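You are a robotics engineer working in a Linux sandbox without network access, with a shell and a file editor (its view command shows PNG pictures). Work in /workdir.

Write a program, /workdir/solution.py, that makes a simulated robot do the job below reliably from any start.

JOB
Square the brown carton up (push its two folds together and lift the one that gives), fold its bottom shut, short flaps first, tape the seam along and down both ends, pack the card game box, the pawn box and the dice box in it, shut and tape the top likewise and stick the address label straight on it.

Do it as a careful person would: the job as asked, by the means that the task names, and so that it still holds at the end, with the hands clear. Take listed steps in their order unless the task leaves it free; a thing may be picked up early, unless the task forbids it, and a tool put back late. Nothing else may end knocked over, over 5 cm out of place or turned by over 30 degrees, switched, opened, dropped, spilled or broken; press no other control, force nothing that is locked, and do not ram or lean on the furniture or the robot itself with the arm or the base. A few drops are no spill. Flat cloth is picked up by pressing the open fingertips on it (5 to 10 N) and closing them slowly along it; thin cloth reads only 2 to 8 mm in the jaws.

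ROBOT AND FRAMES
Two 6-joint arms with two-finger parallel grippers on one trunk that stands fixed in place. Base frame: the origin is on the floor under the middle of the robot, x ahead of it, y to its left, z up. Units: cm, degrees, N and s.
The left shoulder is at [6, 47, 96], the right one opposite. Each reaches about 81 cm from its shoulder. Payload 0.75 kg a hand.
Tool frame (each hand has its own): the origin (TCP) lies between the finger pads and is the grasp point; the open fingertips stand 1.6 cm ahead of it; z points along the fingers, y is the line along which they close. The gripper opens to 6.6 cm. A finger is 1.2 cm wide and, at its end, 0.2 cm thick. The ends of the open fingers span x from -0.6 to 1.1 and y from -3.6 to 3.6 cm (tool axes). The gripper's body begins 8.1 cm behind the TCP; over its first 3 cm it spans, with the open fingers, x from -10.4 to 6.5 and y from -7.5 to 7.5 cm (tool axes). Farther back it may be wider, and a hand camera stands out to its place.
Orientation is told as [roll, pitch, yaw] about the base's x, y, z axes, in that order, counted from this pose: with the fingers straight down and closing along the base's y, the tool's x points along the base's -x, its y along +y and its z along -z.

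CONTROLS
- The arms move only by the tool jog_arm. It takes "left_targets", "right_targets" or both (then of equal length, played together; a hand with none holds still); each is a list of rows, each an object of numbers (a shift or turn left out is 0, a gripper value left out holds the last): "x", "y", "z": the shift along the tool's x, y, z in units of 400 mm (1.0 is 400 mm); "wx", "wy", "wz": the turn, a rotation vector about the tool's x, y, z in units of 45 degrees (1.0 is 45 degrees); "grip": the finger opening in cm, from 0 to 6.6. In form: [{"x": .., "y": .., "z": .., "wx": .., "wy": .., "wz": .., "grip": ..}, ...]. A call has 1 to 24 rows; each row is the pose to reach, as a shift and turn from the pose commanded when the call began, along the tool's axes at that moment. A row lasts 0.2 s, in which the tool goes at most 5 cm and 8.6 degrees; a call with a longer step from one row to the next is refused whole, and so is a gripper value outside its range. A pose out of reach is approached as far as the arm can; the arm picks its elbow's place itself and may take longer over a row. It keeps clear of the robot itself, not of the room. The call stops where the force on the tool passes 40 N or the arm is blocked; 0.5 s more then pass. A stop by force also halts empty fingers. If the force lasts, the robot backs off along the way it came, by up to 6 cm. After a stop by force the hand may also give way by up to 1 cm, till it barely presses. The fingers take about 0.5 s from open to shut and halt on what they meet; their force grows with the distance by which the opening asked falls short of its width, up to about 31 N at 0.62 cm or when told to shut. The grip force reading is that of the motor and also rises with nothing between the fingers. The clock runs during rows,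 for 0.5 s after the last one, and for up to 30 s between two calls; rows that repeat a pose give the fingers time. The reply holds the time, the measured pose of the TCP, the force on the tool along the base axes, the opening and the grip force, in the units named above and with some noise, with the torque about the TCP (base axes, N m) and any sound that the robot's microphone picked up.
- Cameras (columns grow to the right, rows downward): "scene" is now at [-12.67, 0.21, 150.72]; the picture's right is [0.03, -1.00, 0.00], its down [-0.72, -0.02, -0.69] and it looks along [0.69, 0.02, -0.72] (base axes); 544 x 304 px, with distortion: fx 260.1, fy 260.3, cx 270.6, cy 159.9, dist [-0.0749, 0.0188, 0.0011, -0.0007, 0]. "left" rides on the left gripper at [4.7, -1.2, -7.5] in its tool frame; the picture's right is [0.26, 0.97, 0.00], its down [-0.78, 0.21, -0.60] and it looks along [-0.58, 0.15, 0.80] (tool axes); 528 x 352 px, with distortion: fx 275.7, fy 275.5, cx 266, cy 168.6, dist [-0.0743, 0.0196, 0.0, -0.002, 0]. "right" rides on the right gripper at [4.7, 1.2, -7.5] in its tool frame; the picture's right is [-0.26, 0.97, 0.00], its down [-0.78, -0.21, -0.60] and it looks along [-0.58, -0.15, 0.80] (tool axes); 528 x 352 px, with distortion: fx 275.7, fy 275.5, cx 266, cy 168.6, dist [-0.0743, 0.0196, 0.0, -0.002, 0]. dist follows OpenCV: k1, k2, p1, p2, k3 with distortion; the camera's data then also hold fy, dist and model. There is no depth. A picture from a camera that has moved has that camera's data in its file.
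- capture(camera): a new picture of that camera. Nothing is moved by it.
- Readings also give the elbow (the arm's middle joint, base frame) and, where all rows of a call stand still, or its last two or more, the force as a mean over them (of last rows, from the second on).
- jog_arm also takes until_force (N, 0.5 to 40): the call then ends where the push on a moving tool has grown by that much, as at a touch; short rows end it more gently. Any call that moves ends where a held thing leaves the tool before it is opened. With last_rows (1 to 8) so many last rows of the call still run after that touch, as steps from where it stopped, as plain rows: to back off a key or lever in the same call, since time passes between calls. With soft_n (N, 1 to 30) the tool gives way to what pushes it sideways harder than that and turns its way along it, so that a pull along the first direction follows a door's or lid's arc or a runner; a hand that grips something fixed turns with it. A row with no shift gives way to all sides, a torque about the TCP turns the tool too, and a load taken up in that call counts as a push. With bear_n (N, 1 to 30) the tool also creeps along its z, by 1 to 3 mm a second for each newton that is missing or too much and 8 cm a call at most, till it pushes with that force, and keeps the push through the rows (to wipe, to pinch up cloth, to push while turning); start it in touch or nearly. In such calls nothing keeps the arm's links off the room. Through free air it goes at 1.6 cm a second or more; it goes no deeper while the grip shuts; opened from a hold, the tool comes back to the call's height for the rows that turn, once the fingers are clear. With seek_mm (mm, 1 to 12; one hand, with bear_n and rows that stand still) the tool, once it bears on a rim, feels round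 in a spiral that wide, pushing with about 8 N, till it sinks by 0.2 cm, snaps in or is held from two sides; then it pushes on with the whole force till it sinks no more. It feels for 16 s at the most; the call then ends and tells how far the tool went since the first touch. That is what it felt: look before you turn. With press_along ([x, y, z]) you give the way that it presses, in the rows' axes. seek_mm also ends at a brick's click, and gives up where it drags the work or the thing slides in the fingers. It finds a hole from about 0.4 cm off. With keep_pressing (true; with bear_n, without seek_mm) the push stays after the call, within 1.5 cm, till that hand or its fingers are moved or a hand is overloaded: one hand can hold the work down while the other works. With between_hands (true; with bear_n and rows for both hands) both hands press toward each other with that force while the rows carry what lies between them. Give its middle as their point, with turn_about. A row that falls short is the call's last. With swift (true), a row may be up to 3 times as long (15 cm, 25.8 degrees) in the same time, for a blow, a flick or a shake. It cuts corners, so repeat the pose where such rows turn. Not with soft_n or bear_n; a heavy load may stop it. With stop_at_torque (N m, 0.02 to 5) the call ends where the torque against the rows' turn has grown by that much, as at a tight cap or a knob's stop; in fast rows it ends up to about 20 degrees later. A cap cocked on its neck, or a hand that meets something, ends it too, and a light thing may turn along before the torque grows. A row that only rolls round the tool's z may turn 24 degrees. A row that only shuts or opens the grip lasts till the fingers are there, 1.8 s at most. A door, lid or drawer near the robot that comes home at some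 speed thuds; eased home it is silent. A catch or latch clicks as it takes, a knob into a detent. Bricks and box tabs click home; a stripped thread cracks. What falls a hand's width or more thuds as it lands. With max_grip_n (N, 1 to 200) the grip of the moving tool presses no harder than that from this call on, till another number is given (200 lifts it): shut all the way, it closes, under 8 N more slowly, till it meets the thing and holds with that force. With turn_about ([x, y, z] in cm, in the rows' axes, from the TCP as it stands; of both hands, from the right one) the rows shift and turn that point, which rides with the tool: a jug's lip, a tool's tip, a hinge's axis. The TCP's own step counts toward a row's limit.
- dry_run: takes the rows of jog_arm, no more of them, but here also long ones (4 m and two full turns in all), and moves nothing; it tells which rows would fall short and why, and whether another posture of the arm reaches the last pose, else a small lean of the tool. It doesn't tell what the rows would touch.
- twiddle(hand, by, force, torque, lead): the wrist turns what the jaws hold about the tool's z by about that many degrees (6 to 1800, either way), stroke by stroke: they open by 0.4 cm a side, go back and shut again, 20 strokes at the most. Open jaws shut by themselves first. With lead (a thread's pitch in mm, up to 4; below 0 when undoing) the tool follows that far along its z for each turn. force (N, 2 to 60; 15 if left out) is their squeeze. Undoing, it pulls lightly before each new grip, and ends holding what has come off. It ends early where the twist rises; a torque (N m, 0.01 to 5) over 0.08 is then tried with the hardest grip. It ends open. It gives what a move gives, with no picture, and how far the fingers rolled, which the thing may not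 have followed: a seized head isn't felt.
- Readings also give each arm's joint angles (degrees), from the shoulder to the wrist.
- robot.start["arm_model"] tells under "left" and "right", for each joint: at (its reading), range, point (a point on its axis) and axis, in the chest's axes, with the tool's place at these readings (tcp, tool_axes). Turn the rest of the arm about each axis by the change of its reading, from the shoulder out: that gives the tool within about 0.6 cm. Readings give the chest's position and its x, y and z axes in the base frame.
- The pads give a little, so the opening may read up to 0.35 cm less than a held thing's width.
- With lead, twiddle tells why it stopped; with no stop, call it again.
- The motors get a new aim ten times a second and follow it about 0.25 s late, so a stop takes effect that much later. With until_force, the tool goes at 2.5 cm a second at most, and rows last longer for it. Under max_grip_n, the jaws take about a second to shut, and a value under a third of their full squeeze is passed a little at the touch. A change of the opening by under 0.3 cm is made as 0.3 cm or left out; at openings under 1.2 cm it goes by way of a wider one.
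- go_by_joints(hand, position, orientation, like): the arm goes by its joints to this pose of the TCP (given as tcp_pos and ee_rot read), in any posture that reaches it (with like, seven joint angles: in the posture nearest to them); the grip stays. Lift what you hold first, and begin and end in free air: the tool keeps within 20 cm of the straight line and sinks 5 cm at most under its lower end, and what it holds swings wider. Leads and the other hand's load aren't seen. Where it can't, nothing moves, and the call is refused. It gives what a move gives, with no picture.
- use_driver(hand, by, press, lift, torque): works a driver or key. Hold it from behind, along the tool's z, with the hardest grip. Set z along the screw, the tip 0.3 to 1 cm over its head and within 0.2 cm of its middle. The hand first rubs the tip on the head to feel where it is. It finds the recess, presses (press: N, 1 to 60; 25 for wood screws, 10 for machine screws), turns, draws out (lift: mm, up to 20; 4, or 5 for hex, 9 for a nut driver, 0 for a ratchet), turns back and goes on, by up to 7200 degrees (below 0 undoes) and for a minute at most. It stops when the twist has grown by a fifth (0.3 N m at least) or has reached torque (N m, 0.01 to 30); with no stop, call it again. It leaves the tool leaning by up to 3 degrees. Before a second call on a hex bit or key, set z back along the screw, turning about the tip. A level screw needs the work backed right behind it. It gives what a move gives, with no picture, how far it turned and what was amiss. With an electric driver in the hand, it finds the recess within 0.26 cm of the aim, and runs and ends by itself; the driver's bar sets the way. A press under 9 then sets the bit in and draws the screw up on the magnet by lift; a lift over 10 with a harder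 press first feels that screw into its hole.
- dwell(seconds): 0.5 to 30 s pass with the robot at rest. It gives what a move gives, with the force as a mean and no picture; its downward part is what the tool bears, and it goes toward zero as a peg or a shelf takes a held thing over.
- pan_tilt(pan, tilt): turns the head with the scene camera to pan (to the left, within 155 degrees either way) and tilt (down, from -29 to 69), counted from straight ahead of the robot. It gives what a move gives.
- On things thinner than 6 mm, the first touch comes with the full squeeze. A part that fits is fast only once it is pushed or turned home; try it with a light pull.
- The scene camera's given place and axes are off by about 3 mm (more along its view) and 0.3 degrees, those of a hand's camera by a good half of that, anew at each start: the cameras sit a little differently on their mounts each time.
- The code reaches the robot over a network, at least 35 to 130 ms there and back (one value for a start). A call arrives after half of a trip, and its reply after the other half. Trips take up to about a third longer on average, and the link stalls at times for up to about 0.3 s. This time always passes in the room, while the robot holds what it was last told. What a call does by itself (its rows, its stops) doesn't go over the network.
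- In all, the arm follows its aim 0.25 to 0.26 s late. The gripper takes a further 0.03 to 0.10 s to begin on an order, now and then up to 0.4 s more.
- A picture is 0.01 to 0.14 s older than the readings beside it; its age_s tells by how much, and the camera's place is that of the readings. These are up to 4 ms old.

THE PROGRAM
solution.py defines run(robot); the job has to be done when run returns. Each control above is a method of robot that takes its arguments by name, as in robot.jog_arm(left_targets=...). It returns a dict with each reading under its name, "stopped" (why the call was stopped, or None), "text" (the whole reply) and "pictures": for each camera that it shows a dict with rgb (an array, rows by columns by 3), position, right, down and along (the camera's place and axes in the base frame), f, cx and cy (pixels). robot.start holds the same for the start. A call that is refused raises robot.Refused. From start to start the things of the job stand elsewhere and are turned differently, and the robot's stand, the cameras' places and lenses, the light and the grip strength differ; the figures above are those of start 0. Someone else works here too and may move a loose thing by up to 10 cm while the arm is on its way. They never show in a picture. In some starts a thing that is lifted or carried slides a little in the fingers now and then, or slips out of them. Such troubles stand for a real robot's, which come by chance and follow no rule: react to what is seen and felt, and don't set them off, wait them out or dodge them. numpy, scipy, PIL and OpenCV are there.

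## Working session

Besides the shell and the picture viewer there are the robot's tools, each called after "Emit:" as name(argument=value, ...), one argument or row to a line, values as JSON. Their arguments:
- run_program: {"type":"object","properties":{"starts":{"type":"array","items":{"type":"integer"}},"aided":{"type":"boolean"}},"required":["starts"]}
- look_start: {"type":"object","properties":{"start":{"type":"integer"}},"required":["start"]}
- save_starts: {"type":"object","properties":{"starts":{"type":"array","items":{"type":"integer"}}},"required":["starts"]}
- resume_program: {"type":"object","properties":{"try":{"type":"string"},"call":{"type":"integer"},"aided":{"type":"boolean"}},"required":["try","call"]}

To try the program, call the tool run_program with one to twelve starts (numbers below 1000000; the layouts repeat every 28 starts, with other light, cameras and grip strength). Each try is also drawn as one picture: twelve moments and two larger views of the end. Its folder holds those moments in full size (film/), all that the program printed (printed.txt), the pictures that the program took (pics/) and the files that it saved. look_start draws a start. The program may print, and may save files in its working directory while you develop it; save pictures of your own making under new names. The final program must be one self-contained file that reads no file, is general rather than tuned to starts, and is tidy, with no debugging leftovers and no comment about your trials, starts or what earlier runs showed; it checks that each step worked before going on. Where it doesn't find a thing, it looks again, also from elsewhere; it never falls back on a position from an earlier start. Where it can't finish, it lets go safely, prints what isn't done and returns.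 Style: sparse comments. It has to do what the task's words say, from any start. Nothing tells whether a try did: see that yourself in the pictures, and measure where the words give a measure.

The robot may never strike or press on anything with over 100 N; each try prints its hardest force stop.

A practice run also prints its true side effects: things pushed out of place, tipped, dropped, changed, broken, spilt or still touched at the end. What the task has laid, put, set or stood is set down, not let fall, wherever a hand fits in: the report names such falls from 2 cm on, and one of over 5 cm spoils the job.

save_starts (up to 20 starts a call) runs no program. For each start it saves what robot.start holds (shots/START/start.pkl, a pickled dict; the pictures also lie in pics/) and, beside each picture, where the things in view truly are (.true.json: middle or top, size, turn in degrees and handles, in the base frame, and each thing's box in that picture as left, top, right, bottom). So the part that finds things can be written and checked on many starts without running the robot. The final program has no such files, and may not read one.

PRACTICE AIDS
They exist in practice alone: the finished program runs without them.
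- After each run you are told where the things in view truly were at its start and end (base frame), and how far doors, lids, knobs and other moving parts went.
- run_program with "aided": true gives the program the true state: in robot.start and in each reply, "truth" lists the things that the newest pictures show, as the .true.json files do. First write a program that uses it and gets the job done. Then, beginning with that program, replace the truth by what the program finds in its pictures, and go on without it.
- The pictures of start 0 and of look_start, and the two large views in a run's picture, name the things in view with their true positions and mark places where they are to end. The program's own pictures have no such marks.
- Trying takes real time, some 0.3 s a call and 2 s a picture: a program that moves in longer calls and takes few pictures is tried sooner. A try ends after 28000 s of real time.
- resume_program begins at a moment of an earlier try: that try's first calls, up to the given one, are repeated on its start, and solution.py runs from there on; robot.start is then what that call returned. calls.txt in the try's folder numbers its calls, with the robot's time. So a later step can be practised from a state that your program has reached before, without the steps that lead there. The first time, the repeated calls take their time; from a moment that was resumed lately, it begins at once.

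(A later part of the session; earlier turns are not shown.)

```bash
cd /workdir && cat src/10_geom.py src/20_arm.py
```

```text
"""Squares a carton, tapes its bottom, packs it, tapes its top and labels it. Units: cm, degrees."""
import copy
import itertools
import re

import cv2
import numpy as np
from scipy.optimize import least_squares
from scipy.spatial.distance import cdist
from scipy.spatial.transform import Rotation

X, Y, Z = np.eye(3)
DOWN = np.diag([-1.0, 1.0, -1.0])
TABLE = 75.9


class Failed(Exception):
    pass


def vec(*a):
    return np.array(a, float)


def unit(v):
    return np.asarray(v, float) / np.linalg.norm(v)


def turn(w):
    return cv2.Rodrigues(np.radians(np.asarray(w, float)))[0]


def turn_of(R):
    return Rotation.from_matrix(R).as_rotvec(degrees=True)


def from_rpy(angles):
    return Rotation.from_euler('xyz', angles, degrees=True).as_matrix() @ DOWN


def to_rpy(R):
    return Rotation.from_matrix(R @ DOWN).as_euler('xyz', degrees=True)


def aim(z, y):
    """Axes with this z and a y as near to the given one as can be."""
    z = unit(z)
    y = unit(y - z * (z @ y))
    return np.column_stack([np.cross(y, z), y, z])


def sind(a):
    return np.sin(np.radians(a))


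def cosd(a):
    return np.cos(np.radians(a))


def wrap(a, period=360):
    return (a + period / 2) % period - period / 2


def heading(azimuth, dip=0):
    return vec(cosd(azimuth) * cosd(dip), sind(azimuth) * cosd(dip), -sind(dip))


def pointing(azimuth, dip):
    """Tool axes that point this way, with the fingers side by side and the camera underneath."""
    return aim(heading(azimuth, dip), heading(azimuth + 90))


class Pose:
    def __init__(self, p=(0, 0, 0), R=np.eye(3)):
        self.p, self.R = np.array(p, float), np.array(R, float)

    def __matmul__(self, other):
        if isinstance(other, Pose):
            return Pose(self.p + self.R @ other.p, self.R @ other.R)
        return self.p + np.asarray(other, float) @ self.R.T

    def inv(self):
        return Pose(-self.R.T @ self.p, self.R.T)

    def shifted(self, d):
        return Pose(self.p + d, self.R)

    def turned(self, w, about=None):
        about = self.p if about is None else about
        return Pose(about + turn(w) @ (self.p - about), turn(w) @ self.R)

    def nudged(self, x):
        return Pose(self.p + x[3:6], turn(x[:3]) @ self.R)

    def minus(self, other):
        return np.r_[turn_of(self.R @ other.R.T), self.p - other.p]

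    def toward(self, other, part):
        return self.nudged(other.minus(self) * part)

    @property
    def yaw(self):
        return np.degrees(np.arctan2(self.R[1, 0], self.R[0, 0]))


def flat_pose(x, y, yaw, z=TABLE):
    return Pose((x, y, z), turn(Z * yaw))


class Block:
    """A solid box between two corners given in its own frame."""

    def __init__(self, pose, low, high):
        self.pose, self.low, self.high = pose, vec(*low), vec(*high)

    def distance(self, points):
        local = (points - self.pose.p) @ self.pose.R
        out = np.maximum(self.low - local, local - self.high)
        return np.linalg.norm(np.maximum(out, 0), axis=-1) + np.minimum(out.max(-1), 0)

    def points(self, count=2):
        return self.pose @ np.array(list(itertools.product(*np.linspace(self.low, self.high, count).T)))


class Camera:
    def __init__(self, picture):
        self.rgb = np.asarray(picture['rgb'])
        self.image = self.rgb.astype(np.float32)
        axes = np.column_stack([picture[k] for k in ('right', 'down', 'along')])
        self.pose = Pose(picture['position'], Rotation.from_matrix(axes).as_matrix())
        self.f = vec(picture['f'], picture.get('fy', picture['f']))
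        self.centre = vec(picture['cx'], picture['cy'])
        self.dist = np.array(picture.get('dist', np.zeros(5)), float)

    def at(self, pose):
        other = copy.copy(self)
        other.pose = pose
        return other

    def project(self, points):
        c = (points - self.pose.p) @ self.pose.R
        depth = np.maximum(c[..., 2], 1e-3)
        x, y = c[..., 0] / depth, c[..., 1] / depth
        k1, k2, p1, p2, k3 = self.dist
        r2 = np.minimum(x * x + y * y, 2.5)
        gain = 1 + r2 * (k1 + r2 * (k2 + r2 * k3))
        u = x * gain + 2 * p1 * x * y + p2 * (r2 + 2 * x * x)
        v = y * gain + 2 * p2 * x * y + p1 * (r2 + 2 * y * y)
        return np.clip(np.stack([u, v], -1) * self.f + self.centre, -3000, 3000)

    def rays(self, pixels):
        K = np.array([[self.f[0], 0, self.centre[0]], [0, self.f[1], self.centre[1]], [0, 0, 1]])
        flat = cv2.undistortPoints(np.asarray(pixels, float).reshape(-1, 1, 2), K, self.dist).reshape(-1, 2)
        return np.c_[flat, np.ones(len(flat))] @ self.pose.R.T

    def on_level(self, pixels, z):
        rays = self.rays(pixels)
        return self.pose.p + rays * (z - self.pose.p[2]) / rays[:, 2:]

    def pixels(self, uv, image=None):
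        """Values at these pixels; not a number outside the picture."""
        image = self.image if image is None else image
        uv = np.asarray(uv, np.float32)
        flat = uv.reshape(-1, 2)
        padded = np.resize(flat, (len(flat) // 1024 + 1, 1024, 2))
        out = cv2.remap(image, padded, None, cv2.INTER_LINEAR, borderMode=cv2.BORDER_CONSTANT,
                        borderValue=(np.nan,) * 4)
        return out.reshape(-1, *image.shape[2:])[:len(flat)].reshape(*uv.shape[:-1], *image.shape[2:])

    def sample(self, points, image=None):
        return self.pixels(self.project(points), image)

    def across(self, points, tangents, reach, half=0.4):
        """Colour profiles across lines, in half pixels from their left to their right as seen."""
        uv = self.project(points)
        along = self.project(points + tangents * half) - uv
        normal = np.c_[-along[:, 1], along[:, 0]] / (np.linalg.norm(along, axis=1, keepdims=True) + 1e-9)
        steps = np.arange(-reach, reach + 0.01, 0.5)[None, :, None] * normal[:, None]
        profiles = sum(self.pixels((uv + k * along)[:, None] + steps) for k in (-1, -0.5, 0, 0.5, 1)) / 5
        return uv, normal, profiles


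def peaks(response):
    """Offset (pixels from the middle) and height of each profile's best inner peak."""
    response = np.nan_to_num(response)
    rows, best = np.arange(len(response)), response.argmax(1)
    inner = np.clip(best, 1, response.shape[1] - 2)
    a, b, c = (response[rows, inner + k] for k in (-1, 0, 1))
    fine = np.clip(0.5 * (a - c) / (a - 2 * b + c - 1e-9), -0.5, 0.5)
    return (inner + fine - (response.shape[1] - 1) / 2) / 2, np.where(best == inner, b, 0)


def saturation(rgb):
    return (rgb.max(-1) - rgb.min(-1)) / (rgb.max(-1) + 5)


def tip(p, R, at=(0, 0, 1.6)):
    """The tool pose that puts the fingertips, or another point of the tool, at p."""
    return Pose(np.asarray(p, float) - R @ np.asarray(at, float), R)


JOINTS = [0, 1, 3, 4, 5, 6]
# Degrees by which a joint trails: by friction alone, and per kg m of load by friction and by giving way.
LAG = vec(0.17, 0.27, 0.25, 0.22, 0.18, 0.28)
LOAD_LAG = vec(0.0, 0.8, 0.7, 2.0, 1.0, 1.0)
SAG = vec(3.0, 1.35, 1.35, 4.0, 3.0, 4.0)
STIFFNESS = vec(1.05, 4.6, 4.0, 0.6, 1.1, 0.18)  # N m per degree
MOST_STRAIN = vec(3.0, 0.0, 0.0, 2.0, 1.2, 1.0)
# Joint offsets, then the camera's turn and shift on its mount, then the shift of the arm's foot.
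CALIBRATION_SPREAD = np.r_[[2.5] * 6, [0.2] * 3, [0.2] * 3, 0.7, 0.7, 0.15]
# Corners of the gripper's rail, of the housing opposite its camera, and of that camera.
HAND = np.vstack([list(itertools.product(*sides)) for sides in (
    ((-2.5, 2.5), np.linspace(-7.6, 7.6, 7), (-10.3, -7.6)),
    ((-11.5, -9, -6.5), (-3, 0, 3), (-14, -9.5)),
    ((4.5, 6.4), (-2.5, 0, 2.5), (-9.5, -7.3)))])


def hand_points(opening):
    fingers = [(x * (0.55 + 0.34 * back), y * (opening / 2 + 0.2 + 0.39 * back), 1.6 - back)
               for x in (-1, 1) for y in (-1, 1) for back in (0, 1.3, 2.6, 4.4, 6.6)]
    return np.vstack([HAND, fingers])


class Arm:
    """Kinematics of one arm, with what pictures of the board have told about its errors."""

    def __init__(self, name, start):
        model, chest = start['arm_model'][name], np.array(start['chest position'], float)
        self.name, self.side = name, 1 if name == 'left' else -1
        self.home = np.array(model['at'])[JOINTS]
        self.limits = np.array(model['range'])[JOINTS]
        self.points = np.array(model['point'])[JOINTS] + chest
        self.axes = np.array([unit(model['axis'][j]) for j in JOINTS])
        self.tool = Pose(model['tcp'] + chest, Rotation.from_matrix(np.array(model['tool_axes']).T).as_matrix())
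        self.errors = np.zeros(len(CALIBRATION_SPREAD))
        self.doubt = np.diag(CALIBRATION_SPREAD ** 2)
        self.load, self.contact = (0.0, np.zeros(3)), Z
        self.trim = np.zeros(6)
        self.read(start)
        self.mount = self.reading.inv() @ Camera(start['pictures'][name]).pose
        self.cargo = np.zeros((0, 3))
        self.restart()

    def read(self, reply):
        self.reading = Pose(reply[self.name + '_tcp_pos'], from_rpy(reply[self.name + '_ee_rot']))
        self.joints = np.array(reply[self.name + '_joint angles'])[JOINTS]
        self.force = np.array(reply[self.name + '_ft_force'])
        self.opening = reply[self.name + '_gripper_width']

    def restart(self, command=None):
        self.command, self.adrift = command or self.reading, command is None
        self.goal, self.goal_joints = self.pose, self.joints + self.errors[:6]
        self.lead, self.push, self.strain = np.zeros(6), np.zeros(3), np.zeros(6)

    def chain(self, q):
        R, t, points, axes = np.eye(3), np.zeros(3), [], []
        for point, axis, angle in zip(self.points, self.axes, q - self.home):
            points.append(R @ point + t)
            axes.append(R @ axis)
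            step = turn(axis * angle)
            t, R = t + R @ (point - step @ point), R @ step
        return Pose(t, R) @ self.tool, np.array(points), np.array(axes)

    @property
    def bounds(self):
        return self.limits.T + self.errors[:6] + [[2], [-2]]

    def solve(self, pose, q, rounds=30, free_wrist=False):
        """True joint angles near q for this pose, and how far they miss it."""
        pose = pose.shifted(-self.errors[12:])
        low, high = self.bounds + free_wrist * np.outer([-999, 999], [0, 0, 0, 1, 1, 1])
        for _ in range(rounds):
            now, points, axes = self.chain(q)
            miss = np.r_[pose.p - now.p, 20 * cv2.Rodrigues(pose.R @ now.R.T)[0].ravel()]
            if np.linalg.norm(miss) < 0.01:
                break
            J = np.vstack([np.cross(axes, now.p - points).T, 20 * axes.T])
            step = np.degrees(J.T @ np.linalg.solve(J @ J.T + 0.3 * np.eye(6), miss))
            q = np.clip(q + step / max(1, np.abs(step).max() / 20), low, high)
        return q, np.linalg.norm(miss)

    def postures(self, pose):
        """The joint angles for this pose with the wrist bent either way."""
        wrist = pose @ (-20 * Z) - self.points[1]
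        seed = vec(-self.side * np.degrees(np.arctan2(wrist[1], wrist[0])), 10, 90, 0, 60, 0)
        q, miss = self.solve(pose, seed, rounds=80, free_wrist=True)
        both = [wrap(q), wrap(q * [1, 1, 1, 1, -1, 1] + [0, 0, 0, 180, 0, 180])]
        return [q for q, miss in (self.solve(pose, q) for q in both) if miss < 0.3]

    def follow(self, q, poses):
        """Joint angles along straight legs through the poses; None if out of reach or if the wrist would whirl."""
        track = [q]
        for a, b in zip(poses, poses[1:]):
            gap = b.minus(a)
            count = int(max(np.linalg.norm(gap[:3]) / 8, np.linalg.norm(gap[3:]) / 3)) + 1
            for i in range(count):
                q, miss = self.solve(a.toward(b, (i + 1) / count), q)
                if miss > 0.5 or np.abs(q - track[-1]).max() > 25:
                    return None
                track.append(q)
        return np.array(track)

    def best_track(self, poses):
        """The easiest way through the poses from any posture, with its cost."""
        tracks = [t for t in (self.follow(q, poses) for q in self.postures(poses[0])) if t is not None]
        costs = [np.abs(np.diff(t, axis=0)).max(initial=0) + np.abs(t[0] - self.goal_joints).max() / 20
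                 + np.maximum(15 - np.minimum(t - self.bounds[0], self.bounds[1] - t), 0).max() for t in tracks]
        return (tracks[np.argmin(costs)], min(costs)) if tracks else (None, np.inf)

    def either_way(self, poses):
        """These poses or the same with the hand rolled half round, whichever is easier."""
        rolled = [pose @ Pose(R=turn(180 * Z)) for pose in poses]
        return min(poses, rolled, key=lambda way: self.best_track(way)[1])

    def hull(self, q):
        """Balls that cover the arm, the hand and what it holds: middles and radii."""
        tool, points, _ = self.chain(q)
        wrist = tool @ (-20 * Z)
        links = np.vstack([np.linspace(points[1], points[2], 5), np.linspace(points[2], wrist, 9),
                           np.linspace(wrist, tool @ (-13 * Z), 3)])
        hand = tool @ np.vstack([hand_points(self.opening), self.cargo])
        return np.vstack([links, hand]) + self.errors[12:], np.r_[[3.8] * len(links), [0] * len(hand)]

    def true_pose(self, errors):
        change = self.chain(self.joints + errors[:6])[0].minus(self.chain(self.joints)[0])
        return self.reading.nudged(change).shifted(errors[12:])

    @property
    def pose(self):
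        return self.true_pose(self.errors)

    @property
    def eye(self):
        return self.mount.nudged(self.errors[6:12])

    def camera_pose(self, errors=None):
        errors = self.errors if errors is None else errors
        return self.true_pose(errors) @ self.mount.nudged(errors[6:12])

    def learn(self, seen, spread):
        """Kalman update with a camera pose measured on the board."""
        noise = spread + np.diag(np.repeat([0.15, 0.08], 3) ** 2)
        errors = self.errors.copy()
        for _ in range(2):
            guess = self.camera_pose(errors)
            H = np.array([self.camera_pose(errors + 0.1 * e).minus(guess) * 10 for e in np.eye(len(errors))]).T
            gain = self.doubt @ H.T @ np.linalg.inv(H @ self.doubt @ H.T + noise)
            errors = self.errors + gain @ (seen.minus(guess) + H @ (errors - self.errors))
        change = errors - self.errors
        self.errors, self.doubt = errors, self.doubt - gain @ H @ self.doubt
        self.goal_joints = self.goal_joints + change[:6]
        self.goal = self.chain(self.goal_joints)[0].shifted(errors[12:])

    def levers(self, q):
        tool, points, axes = self.chain(q)
        return np.cross(axes, tool @ self.contact - points) / 100

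    def torques(self, q):
        """What the weight of the arm and its load puts on each joint (kg m)."""
        tool, points, axes = self.chain(q)
        masses = ((0.8, 0.35 * points[1] + 0.65 * points[2], 2), (0.75, (points[2] + tool @ (-20 * Z)) / 2, 3),
                  (0.8, tool @ (-11 * Z), 6), (self.load[0], tool @ self.load[1], 6))
        return sum(mass * np.cross(axes, at - points)[:, 2] * (np.arange(6) < joints) for mass, at, joints in masses) / -100

    def twist(self):
        """The torque (N m) that the hand exerts about its own axis, from how far that joint trails."""
        ahead = self.solve(self.command.shifted(self.errors[12:]), self.joints)[0]
        return STIFFNESS[5] * (ahead[5] - self.joints[5])

    def needed_strain(self):
        """How far to lead the soft joints so that they stop giving way to the present load."""
        miss = self.goal_joints - self.joints - self.errors[:6]
        return np.clip(self.strain + 0.8 * miss, -MOST_STRAIN, MOST_STRAIN)

    def plan(self, poses, push, strain, ramp):
        """For each pose the push (N), the joint angles, the side of their friction, and the pose to command."""
        q, lead, steps = self.goal_joints, self.lead, []
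        efforts = np.linspace(np.r_[self.push, self.strain], np.r_[push, strain], ramp + 1)
        for k, pose in enumerate(poses):
            push, strain = np.split(efforts[min(k + 1, ramp)], [3])
            after, miss = self.solve(pose, q)
            if miss > 1.5:
                raise Failed(f'the {self.name} hand cannot reach {np.round(pose.p)}')
            torques = self.torques(after)
            q, lead = after, np.clip(lead + 6 * (after - q), -1, 1)
            ahead = lead * (LAG + LOAD_LAG * np.abs(torques)) - SAG * torques + self.trim
            ahead = ahead + self.levers(q) @ push / STIFFNESS + strain
            steps.append((pose, push, strain, q, lead, self.chain(q - self.errors[:6] + ahead)[0]))
        return steps

    def row(self, command, grip):
        local = self.command.inv() @ command
        values = np.r_[local.p / 40, turn_of(local.R) / 45]
        row = dict(zip(('x', 'y', 'z', 'wx', 'wy', 'wz'), map(float, values)))
        return row if grip is None else dict(row, grip=float(grip))


def short_steps(plans):
    """Splits the steps whose commands lie farther apart than a row may go."""
    short, last = {arm: [] for arm in plans}, {arm: arm.command for arm in plans}
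    for steps in zip(*plans.values()):
        gaps = [step[-1].minus(last[arm]) for arm, step in zip(plans, steps)]
        count = int(max(max(np.linalg.norm(g[:3]) / 8.4, np.linalg.norm(g[3:]) / 4.8) for g in gaps)) + 1
        for arm, step in zip(plans, steps):
            short[arm] += [(*step[:-1], last[arm].toward(step[-1], (i + 1) / count)) for i in range(count)]
            last[arm] = step[-1]
    return short


class Body:
    """Both arms and the cameras, moved along paths of true poses."""

    def __init__(self, robot):
        self.robot = robot
        self.left, self.right = Arm('left', robot.start), Arm('right', robot.start)
        self.arms, self.sounds = (self.left, self.right), ''
        self.things = {'table': Block(Pose(), (0, -99, 0), (150, 99, TABLE)),
                       'stand': Block(Pose(), (-40, -60, 0), (21, 60, 83.5))}

    def take(self, reply):
        self.left.read(reply)
        self.right.read(reply)
        self.sounds += str(reply.get('heard') or '')
        return reply

    def heard(self, sound):
        """Whether this sound has come since the last time of asking."""
        found, self.sounds = sound in self.sounds, self.sounds.replace(sound, '')
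        return found

    def drive(self, paths, speed=15.0, grip=None, push=None, firm=False, spin=32.0, **options):
        """Plays {arm: poses} together at this speed (cm/s), each hand pushing with the force given for it."""
        fine, ramp = {arm: [arm.goal] for arm in paths}, 0
        pushes = {arm: np.zeros(3) if push is None else push.get(arm, np.zeros(3)) for arm in paths}
        change = max(np.linalg.norm(pushes[arm] - arm.push) for arm in paths)
        for k in range(max(map(len, paths.values()))):
            legs = {arm: (fine[arm][-1], poses[min(k, len(poses) - 1)]) for arm, poses in paths.items()}
            gaps = [b.minus(a) for a, b in legs.values()]
            count = max(max(np.linalg.norm(g[3:]) / speed, np.linalg.norm(g[:3]) / spin) for g in gaps)
            count = max(1, int(np.ceil(max(count / 0.2, 0 if k else change / 2.5) - 1e-6)))
            ramp = ramp or count
            for arm, (a, b) in legs.items():
                fine[arm] += [a.toward(b, (i + 1) / count) for i in range(count)]
        plans = {arm: arm.plan(poses[1:], pushes[arm], arm.needed_strain() * firm, ramp) for arm, poses in fine.items()}
        self.play(plans, grip if isinstance(grip, dict) else dict.fromkeys(paths, grip), options)

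    def play(self, plans, grips, options):
        losses = 0
        while any(plans.values()):
            plans = short_steps(plans)
            rows = {arm.name + '_targets': [arm.row(step[-1], grips.get(arm)) for step in steps[:24]]
                    for arm, steps in plans.items()}
            stopped = self.take(self.robot.jog_arm(**rows, **options))['stopped']
            if not stopped:
                for arm, steps in plans.items():
                    arm.goal, arm.push, arm.strain, arm.goal_joints, arm.lead, arm.command = steps[:24][-1]
                plans = {arm: steps[24:] for arm, steps in plans.items()}
                continue
            for arm in plans:
                arm.restart()
            # A pad that comes off the card also counts as a thing lost; the steps check their own grip.
            row, losses = re.search(r'row (\d+).*left the tool', stopped), losses + 1
            if not row or losses > 5:
                raise Failed(stopped)
            plans = {arm: steps[int(row[1]) - 1:] for arm, steps in plans.items()}

    def move(self, arm, *poses, **options):
        self.drive({arm: poses}, **options)

    def glide(self, arm, *stops):
        """Moves gently through these joint angles."""
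        stops = [arm.goal_joints, *stops]
        track = np.vstack([np.linspace(a, b, int(np.abs(b - a).max() / 24) + 2)[1:] for a, b in zip(stops, stops[1:])])
        self.move(arm, *(arm.chain(q)[0].shifted(arm.errors[12:]) for q in track), spin=41)

    def settle(self, *arms, within=0.2, tries=2):
        """Trims the command until the readings are at the goal; for free air only."""
        for _ in range(tries):
            misses = {arm: arm.goal.minus(arm.pose) for arm in arms}
            off = [arm for arm, m in misses.items() if np.linalg.norm(m * np.repeat([0.2, 1], 3)) > within]
            if not off:
                return
            for arm in off:
                miss = arm.goal_joints - arm.joints - arm.errors[:6]
                miss[np.abs(miss) < 0.12] = 0
                arm.trim = np.clip(arm.trim + 0.7 * miss * (np.abs(arm.lead) == 1), -1.5, 1.5)
                arm.lead = np.where(miss == 0, arm.lead, np.sign(miss))
            self.drive({arm: [arm.goal] for arm in off})

    def grip(self, arm, opening, force=200):
        rows = {arm.name + '_targets': [arm.row(arm.command, opening)] * 2}
        if self.take(self.robot.jog_arm(**rows, max_grip_n=force))['stopped']:
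            arm.restart()

    def room(self, arm, track, ignore=()):
        """For each set of joint angles, the least distance between this arm and anything else."""
        other = self.left if arm is self.right else self.right
        others, reach = other.hull(other.goal_joints)
        blocks = [block for name, block in self.things.items() if name not in ignore]
        return np.array([min((cdist(points, others) - reach - radii[:, None]).min() - 1,
                             *((block.distance(points) - radii).min() for block in blocks))
                         for points, radii in map(arm.hull, track)])

    def jump(self, arm, q, splits=3):
        """Goes by the joints, which also makes the commanded pose known."""
        aimed = np.clip(q - arm.errors[:6] - SAG * arm.torques(q), *(arm.limits + [0.5, -0.5]).T)
        command = arm.chain(aimed)[0]
        try:
            reply = self.robot.go_by_joints(hand=arm.name, position=command.p.tolist(),
                                            orientation=to_rpy(command.R).tolist(), like=np.insert(aimed, 2, 0).tolist())
        except self.robot.Refused as refusal:
            if not splits:
                raise Failed(f'the {arm.name} arm would not move: {refusal}')
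            self.jump(arm, (arm.goal_joints + q) / 2, splits - 1)
            return self.jump(arm, q, splits - 1)
        stopped = self.take(reply)['stopped']
        arm.restart(None if stopped else command)
        arm.trim = np.zeros(6)
        if stopped:
            raise Failed(f'the {arm.name} arm was stopped: {stopped}')

    def travel(self, arm, goal):
        """Goes to these joint angles, over and around what is in the way."""
        start, chance = arm.goal_joints, np.random.default_rng(0)
        up, out = vec(0, -12, 0, 0, 0, 0), vec(-15, 0, 0, 0, 0, 0)
        routes = [[]] + [[start + a * up + c * out, goal + b * up + c * out]
                         for c in (0, 1, 3) for a, b in ((1, 1), (2, 2), (3, 3), (1, 3), (3, 1))]
        routes += [[start + up, (start + goal) / 2 + 2 * up + chance.normal(0, 30, 6), goal + up] for _ in range(30)]
        ends = self.room(arm, [start, goal]).min()
        best = (-np.inf, None)
        for route in routes:
            stops = [start, *np.clip(np.reshape(route, (-1, 6)), *arm.bounds), goal]
            legs = [np.linspace(a, b, int(np.abs(b - a) @ (1, 1, 0.8, 0.4, 0.4, 0.2) / 4) + 2)
                    for a, b in zip(stops, stops[1:])]
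            best = max(best, (self.room(arm, np.vstack(legs)).min(), stops), key=lambda choice: choice[0])
            if best[0] > min(3.5, ends - 0.2):
                break
        if best[0] < min(1.0, ends - 0.5):
            raise Failed(f'the {arm.name} arm found no free way')
        for q in best[1][1:]:
            self.jump(arm, q)

    def reach(self, arm, pose, then=(), **options):
        """Goes through free air to the pose, in a posture from which the further poses can be followed."""
        track, _ = arm.best_track([pose, *then])
        if track is None:
            raise Failed(f'the {arm.name} arm has no posture for the work at {np.round(pose.p)}')
        straight = arm.follow(arm.goal_joints, [arm.goal, pose])
        direct = straight is not None and np.abs(straight[-1] - track[0]).max() < 20 and not arm.adrift
        if direct:
            room = self.room(arm, straight)
            direct = room.min() > min(2.5, room[0] - 0.2, room[-1] - 0.2)
        if not direct:
            self.travel(arm, track[0])
        self.move(arm, pose, **{'speed': 20, 'spin': 40, **options})

    def picture(self, name):
        return Camera(self.robot.capture(camera=name)['pictures'][name])
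```

```bash
cd /workdir && cat src/30_board.py src/40_carton.py src/45_tape.py src/50_station.py
```

```text
MAT = (18.4, 43.4)


def board_lines():
    """Points and tangents on the mat's 5 cm grid and, running clockwise, on its rim."""
    points, tangents, rim = [], [], []
    for axis in (0, 1):
        along = np.eye(3)[1 - axis]
        runs = np.arange(0.6 - MAT[1 - axis], MAT[1 - axis] - 0.5, 1.0)
        grid = [(c, 1, False) for c in range(-40, 41, 5) if abs(c) < MAT[axis] - 1]
        for place, way, edge in grid + [(s * MAT[axis], s * (1 - 2 * axis), True) for s in (-1, 1)]:
            points += [np.eye(3)[axis] * place + along * r for r in runs]
            tangents += [along * way] * len(runs)
            rim += [edge] * len(runs)
    return np.array(points), np.array(tangents), np.array(rim)


LINE_POINTS, LINE_TANGENTS, ON_RIM = board_lines()


def match_board(camera, board, reach):
    points = board @ LINE_POINTS
    uv, normal, rgb = camera.across(points, LINE_TANGENTS @ board.R.T, reach + 3)
    grey, sat = np.log(rgb.mean(2) + 8), saturation(rgb)

    def at(a, k):
        return a[:, 6 + k:a.shape[1] - 6 + k]

    ridge = at(grey, 0) - np.maximum(at(grey, -6) + at(grey, -4), at(grey, 6) + at(grey, 4)) / 2
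    ridge[(at(sat, 0) > 0.3) | (at(grey, 0) < np.log(45)) | (np.abs(at(grey, -6) - at(grey, 6)) > 0.12)] = 0
    edge = (at(rgb, 2) - at(rgb, -2))[..., 0] / 255
    edge[(at(sat, -6) > 0.3) | (at(grey, -6) < np.log(40)) | (at(rgb, 3)[..., 0] < 140)] = 0
    offset, height = peaks(np.where(ON_RIM[:, None], edge / 0.12, ridge / 0.03))
    found = height > 1
    return found, (uv + offset[:, None] * normal)[found], normal[found]


def fit_board(camera, board, place, x, spread, reaches):
    """Refines x so that the lines fit; place(x) gives the camera and the board."""
    for reach in reaches:
        found, seen, normal = match_board(*place(x), reach)

        def misses(x):
            moved, there = place(x)
            return np.r_[((moved.project(there @ LINE_POINTS[found]) - seen) * normal).sum(1), 2 * x / spread]

        fit = least_squares(misses, x, loss='cauchy', f_scale=max(reach / 6, 0.4), max_nfev=15)
        x = fit.x
    good = np.abs(fit.fun[:-len(x)]) < 0.5
    return x, int(good.sum()), fit.jac[:-len(x)][good]


def locate_camera(camera, board, slack):
    """The camera's true pose and its covariance from the board's lines, or None."""
    spread = np.repeat([slack, 0.25 * slack + 0.2], 3)
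    starts = [np.zeros(6)]
    if slack > 2:
        starts += [np.r_[2.3 * (np.array(s) * 2 - 1), 0, 0, 0] for s in np.ndindex(2, 2, 2)]
    reaches = (16, 9, 5, 3) if slack > 1 else (8, 4, 3)
    fits = [fit_board(camera, board, lambda x: (camera.at(camera.pose.nudged(x)), board), x, spread, reaches)
            for x in starts]
    x, count, J = max(fits, key=lambda fit: fit[1] - 20 * np.linalg.norm(fit[0][3:]))
    if count < 50 or np.abs(x / spread).max() > 4:
        return None
    return camera.pose.nudged(x), np.linalg.inv(J.T @ J / 0.5 ** 2 + np.diag(0.1 / spread ** 2))


def ground(camera, centre, half, step, z=TABLE):
    """The picture laid flat on a level: colours and points on a grid along the axes of centre."""
    a, b = np.meshgrid(*(np.arange(-h, h + 1e-6, step) for h in half), indexing='ij')
    points = centre @ np.stack([a, b, 0 * a], -1)
    points[..., 2] = z
    return camera.sample(points), points


def find_board(camera):
    """The board's pose: x away from the robot, y to the left along its length."""
    rgb, points = ground(camera, flat_pose(50, -10, 0), (60, 90), 1.0)
    grey = np.nan_to_num((saturation(rgb) < 0.22) & (rgb.mean(2) > 45)).astype(np.float32)
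    a, b = np.meshgrid(np.arange(-38, 39), np.arange(-56, 57), indexing='ij')
    best = (0, None)
    for yaw in range(-30, 31, 2):
        local = np.abs(np.stack([a, b, 0 * a], -1) @ turn(Z * yaw))
        out = np.maximum(local[..., 0] - MAT[0], local[..., 1] - MAT[1])
        shape = ((out < 0) & (out > -4)).astype(np.float32) - ((out > 0) & (out < 3))
        score = cv2.filter2D(grey, -1, shape, borderType=cv2.BORDER_CONSTANT)
        if score.max() > best[0]:
            best = (score.max(), (*points[np.unravel_index(score.argmax(), score.shape)][:2], yaw))
    if best[1] is None:
        return None
    x, count, _ = fit_board(camera, None, lambda x: (camera, flat_pose(*(best[1] + x))), np.zeros(3),
                            vec(3, 3, 3), (8, 4, 3))
    return flat_pose(*(best[1] + x)) if count > 50 else None


LONG, WIDE, HIGH, FLAP, CARD = 22.0, 16.0, 10.0, 8.0, 0.4
FAR_END, NEAR_END, LEFT_SIDE, RIGHT_SIDE = range(4)
LYING = np.array([[0.0, 0, 1], [1, 0, 0], [0, 1, 0]])


class Carton:
    """Its frame lies in the middle of the tube: x along the seam, z toward the end that is worked on."""

    def __init__(self, pose, angle=90.0, flaps=(0, 0, 0, 0), sealed=False):
        self.pose, self.angle, self.flaps, self.sealed = pose, angle, vec(*flaps), sealed

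    @classmethod
    def lying(cls, base, angle):
        """Lying on a long wall; the base frame is under the middle of that wall, with x along the tube."""
        return cls(base @ Pose((0, -WIDE / 2 * cosd(angle), CARD + WIDE / 2 * sind(angle)), LYING), angle)

    @classmethod
    def standing(cls, x, y, yaw, angle, flaps=(0, 0, 0, 0), sealed=False):
        return cls(flat_pose(x, y, yaw, TABLE + HIGH / 2 + 0.05 + (CARD if sealed else FLAP)), angle, flaps, sealed)

    @property
    def base(self):
        return self.pose @ Carton.lying(Pose(), self.angle).pose.inv()

    @property
    def rim(self):
        return self.pose @ Pose(Z * HIGH / 2)

    def wall(self, side):
        """Middle of the wall's inner face, half its length, its direction and its outward normal."""
        slant, sign = vec(-cosd(self.angle), sind(self.angle), 0), 1 - 2 * (side % 2)
        if side >= LEFT_SIDE:
            return sign * slant * WIDE / 2, LONG / 2, X, sign * Y
        return sign * X * LONG / 2, WIDE / 2, slant, sign * np.cross(slant, Z)

    def flap(self, side, angle, end=1):
        """Middle of the flap's hinge, the way to its free edge and its outward normal."""
        middle, _, _, normal = self.wall(side)
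        hinge = middle + normal * CARD / 2 + end * Z * (HIGH / 2 + (0.04 if side >= LEFT_SIDE else -0.3))
        return hinge, end * Z * cosd(angle) - normal * sind(angle), normal * cosd(angle) + end * Z * sind(angle)

    def block(self):
        x, y = LONG / 2 + CARD + WIDE / 2 * abs(cosd(self.angle)), CARD + WIDE / 2 * sind(self.angle)
        below, above = CARD if self.sealed else FLAP, max(CARD, FLAP * cosd(self.flaps).max())
        return Block(self.pose, (-x, -y, -HIGH / 2 - below), (x, y, HIGH / 2 + above))


# The gun's frame: the origin in the roller, x from the handle to the roller, y toward the roll.
GUN_TILT, GUN_PIVOT = 45, vec(-19.3, 3.35, 0)
GUN_OUTLINE = np.array([(x, y, z) for x, y in ((1, -1), (0, 3), (-7, 10), (-14, 10), (-12, 0.5)) for z in (-2.9, 2.7)]
                       + [(-29.5, 3.35, 0)])
WALL_ROLL, TOP_ROLL = 12.6, 1.5


def gun_grip(tilt):
    """The tool in the gun's frame once the gun has swung by this angle in the fingers."""
    return tip((-18.7, 3.35, -1.7), turn(180 * Z) @ DOWN).turned(-tilt * Y, vec(-18.7, 0, -1.3))


GUN_GRIP = gun_grip(GUN_TILT)


def tipped(gun, angle):
    """The tool's pose when it has raised the lying gun about its nose by this angle."""
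    return gun.turned(gun.R @ Y * angle, gun @ vec(1.0, -0.5, -2.9)) @ gun_grip(angle)


def gun_at(x, z, slope, y=0.0):
    """The gun in the frame on the carton's top, whose x runs along the seam away from the robot."""
    axes = np.column_stack([vec(cosd(slope), 0, -sind(slope)), vec(sind(slope), 0, cosd(slope)), -Y])
    return Pose((x, y, z), axes)


class Strip:
    """Lays tape with the held gun; the rip of the roll tells that it sticks."""

    def __init__(self, body, top):
        self.body, self.arm, self.top = body, body.right, top
        self.skew = self.slide = self.aside = self.lean = 0.0
        self.force = 4.5

    def held(self, skew):
        return GUN_GRIP.turned(-Z * skew, GUN_PIVOT).shifted(-X * self.slide)

    def roller(self, skew=None):
        return (self.top.inv() @ self.arm.pose @ self.held(self.skew if skew is None else skew).inv()).p

    def go(self, x, z, slope, push=np.zeros(3), speed=4):
        self.arm.contact = self.held(self.skew).inv().p
        pose = self.top @ gun_at(x, z, slope, self.aside + self.lean) @ self.held(self.skew)
        self.body.move(self.arm, pose, speed=speed, push={self.arm: self.top.R @ push})
        P(np.round(self.roller(), 1), f'e{slope:.0f} f{np.linalg.norm(push):.1f} sk{self.skew:.0f} sl{self.slide:.1f} y{self.aside:.1f}{self.lean:+.1f}', f'w{self.arm.opening}' * (self.arm.opening > 2.19), SPY.last.get('heard', '')) #dev
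        if self.arm.opening < 1.2:
            raise Failed('the tape gun has slipped out of the hand')

    @staticmethod
    def place(face, along):
        """Where the roller stands on this face, the gun's slope there, and the face's normal."""
        if face == 'top':
            return along, TOP_ROLL, 73 + 0.7 * along, Z
        return (WALL_ROLL, along, 95, X) if face == 'far' else (-WALL_ROLL, along, 24, -X)

    def hover(self, face, along, gap, speed=4):
        x, z, slope, normal = self.place(face, along)
        self.skew = self.lean = 0.0
        self.go(x + gap * normal[0], z + gap * normal[2], slope, speed=speed)

    def press(self, face, along, force):
        """Rolls there under this force, and learns from the touch how the gun has given way in the fingers."""
        x, z, slope, normal = self.place(face, along)
        self.go(x, z, slope, -force * normal)
        if face == 'far':
            self.skew = min(np.arange(-3, 16, 0.25), key=lambda skew: abs(self.roller(skew)[0] - x))
        else:
            self.slide = np.clip(self.slide + (self.roller() - (x, 0, z)) @ normal, -2, 2)
        self.lean = np.clip(self.lean + 0.6 * (self.aside - self.roller()[1]), -0.6, 0.6)

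    def land(self, face, along):
        self.hover(face, along, 0.6)
        self.body.settle(self.arm)
        self.press(face, along, 3)
        self.press(face, along, self.force)

    def bear_down(self, face, along):
        for force in np.arange(self.force, 8.1, 0.8):
            if force > self.force:
                self.press(face, along, force)
            if self.body.heard('rip'):
                self.force = min(max(self.force, force + 0.5 * (force > self.force)), 7.0)
                return True
        return False

    def stick(self, face, behind, along):
        """Rolls on to this place; where no tape comes, tries again to either side."""
        if behind != along:
            self.body.heard('rip')
            self.press(face, along, self.force)
        if self.bear_down(face, along):
            return True
        middle = self.aside
        for shift in (0.8, -0.8, 1.7, -1.7):
            self.hover(face, along, 1.0)
            self.aside = middle + shift
            self.hover(face, behind, 1.0)
            self.land(face, behind)
            if behind != along:
                self.body.heard('rip')
                self.press(face, along, self.force)
            if self.bear_down(face, along):
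                self.aside += 0.2 * np.sign(shift)
                return True
        self.hover(face, along, 1.0)
        self.aside = middle
        self.land(face, along)
        return False

    def run(self, face, stations, halfway=None):
        """Tapes one face; tells at how many of the stations tape came."""
        self.body.heard('rip')
        self.land(face, stations[0])
        stuck = 0
        for k, along in enumerate(stations[:-1]):
            stuck += self.stick(face, stations[max(k - 1, 0)], along)
            if k == 2 and halfway:
                halfway()
        self.press(face, stations[-1], self.force)
        self.hover(face, stations[-1], 1.2)
        return stuck


BOXES = {'card game box': vec(9.0, 5.6, 2.2), 'pawn box': vec(7.0, 5.2, 3.0), 'dice box': vec(5.8, 4.0, 2.0)}


def box_block(name, pose):
    size = BOXES[name]
    return Block(pose, size * (-0.5, -0.5, 0), size * (0.5, 0.5, 1))


def gun_block(pose):
    return Block(pose, (-29.5, -1.2, -2.9), (1.2, 11.4, 2.7))


class Station(Body):
    """Finds the things on the board and keeps track of them."""

    def look(self, arm, slack=0.7, learn=True):
        """A picture of this hand's camera, placed by the board's lines where they show."""
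        camera = self.picture(arm.name).at(arm.camera_pose())
        found = locate_camera(camera, self.board, slack)
        if found is None:
            return camera
        if learn:
            arm.learn(*found)
        expected = np.diag(np.repeat([0.6 * slack, 0.3 * slack], 3) ** 2)
        change = expected @ np.linalg.solve(expected + found[1], found[0].minus(arm.camera_pose()))
        return camera.at(arm.camera_pose().nudged(change))

    def overview(self):
        camera = self.picture('scene')
        return camera.at(camera.pose.nudged(self.head_error))

    def park(self, *arms):
        for arm in arms:
            pose = Pose((30, 38 if arm is self.left else -54, 108), DOWN)
            if np.linalg.norm(pose.p - arm.goal.p) > 2:
                self.reach(arm, pose)

    def get_bearings(self):
        for arm in self.arms:
            self.jump(arm, arm.solve(Pose((30, 38 * arm.side, 108), DOWN), arm.joints)[0])
        self.drive({arm: [Pose((22, 52 * arm.side, 108), DOWN)] for arm in self.arms})
        for pan, tilt in ((-12, 50), (0, 45), (-25, 55)):
            self.take(self.robot.pan_tilt(pan=pan, tilt=tilt))
            camera = self.picture('scene')
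            self.board = find_board(camera)
            found = self.board and locate_camera(camera, self.board, 0.3)
            if found:
                break
        else:
            raise Failed('the packing board was not found')
        self.head_error = found[0].minus(camera.pose)
        self.things['leaflet'] = Block(self.board, (24, -60, 0), (60, 60, 26))
        self.survey(camera.at(found[0]))
        views = {self.right: [((40, -42, 100), (0, 20, 0)), ((45, -30, 97), (20, 0, 90)), ((40, -18, 99), (10, -5, -50))],
                 self.left: [((36, 22, 100), (-10, 20, 0)), ((45, 22, 99), (-5, 0, -90)), ((40, 16, 99), (-25, 0, 40))]}
        for k in range(3):
            self.drive({arm: [Pose(poses[k][0], from_rpy(poses[k][1]))] for arm, poses in views.items()}, spin=40)
            for arm in views:
                self.look(arm, slack=(3, 1.5, 1.5)[k])
        for arm in views:
            if np.sqrt(np.diag(arm.doubt)[:6]).max() > 1.5:
                raise Failed(f'the {arm.name} camera could not be placed on the board')

    def expect(self, carton):
        self.carton, self.things['carton'] = carton, carton.block()
        return carton

    def spot(self):
        """Where on the board both hands can best work on the carton."""
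        x, y, _ = self.board.inv() @ vec(43, -17, TABLE)
        return (self.board @ vec(np.clip(x, -7, 3), np.clip(y, -8, 3), 0))[:2]
```

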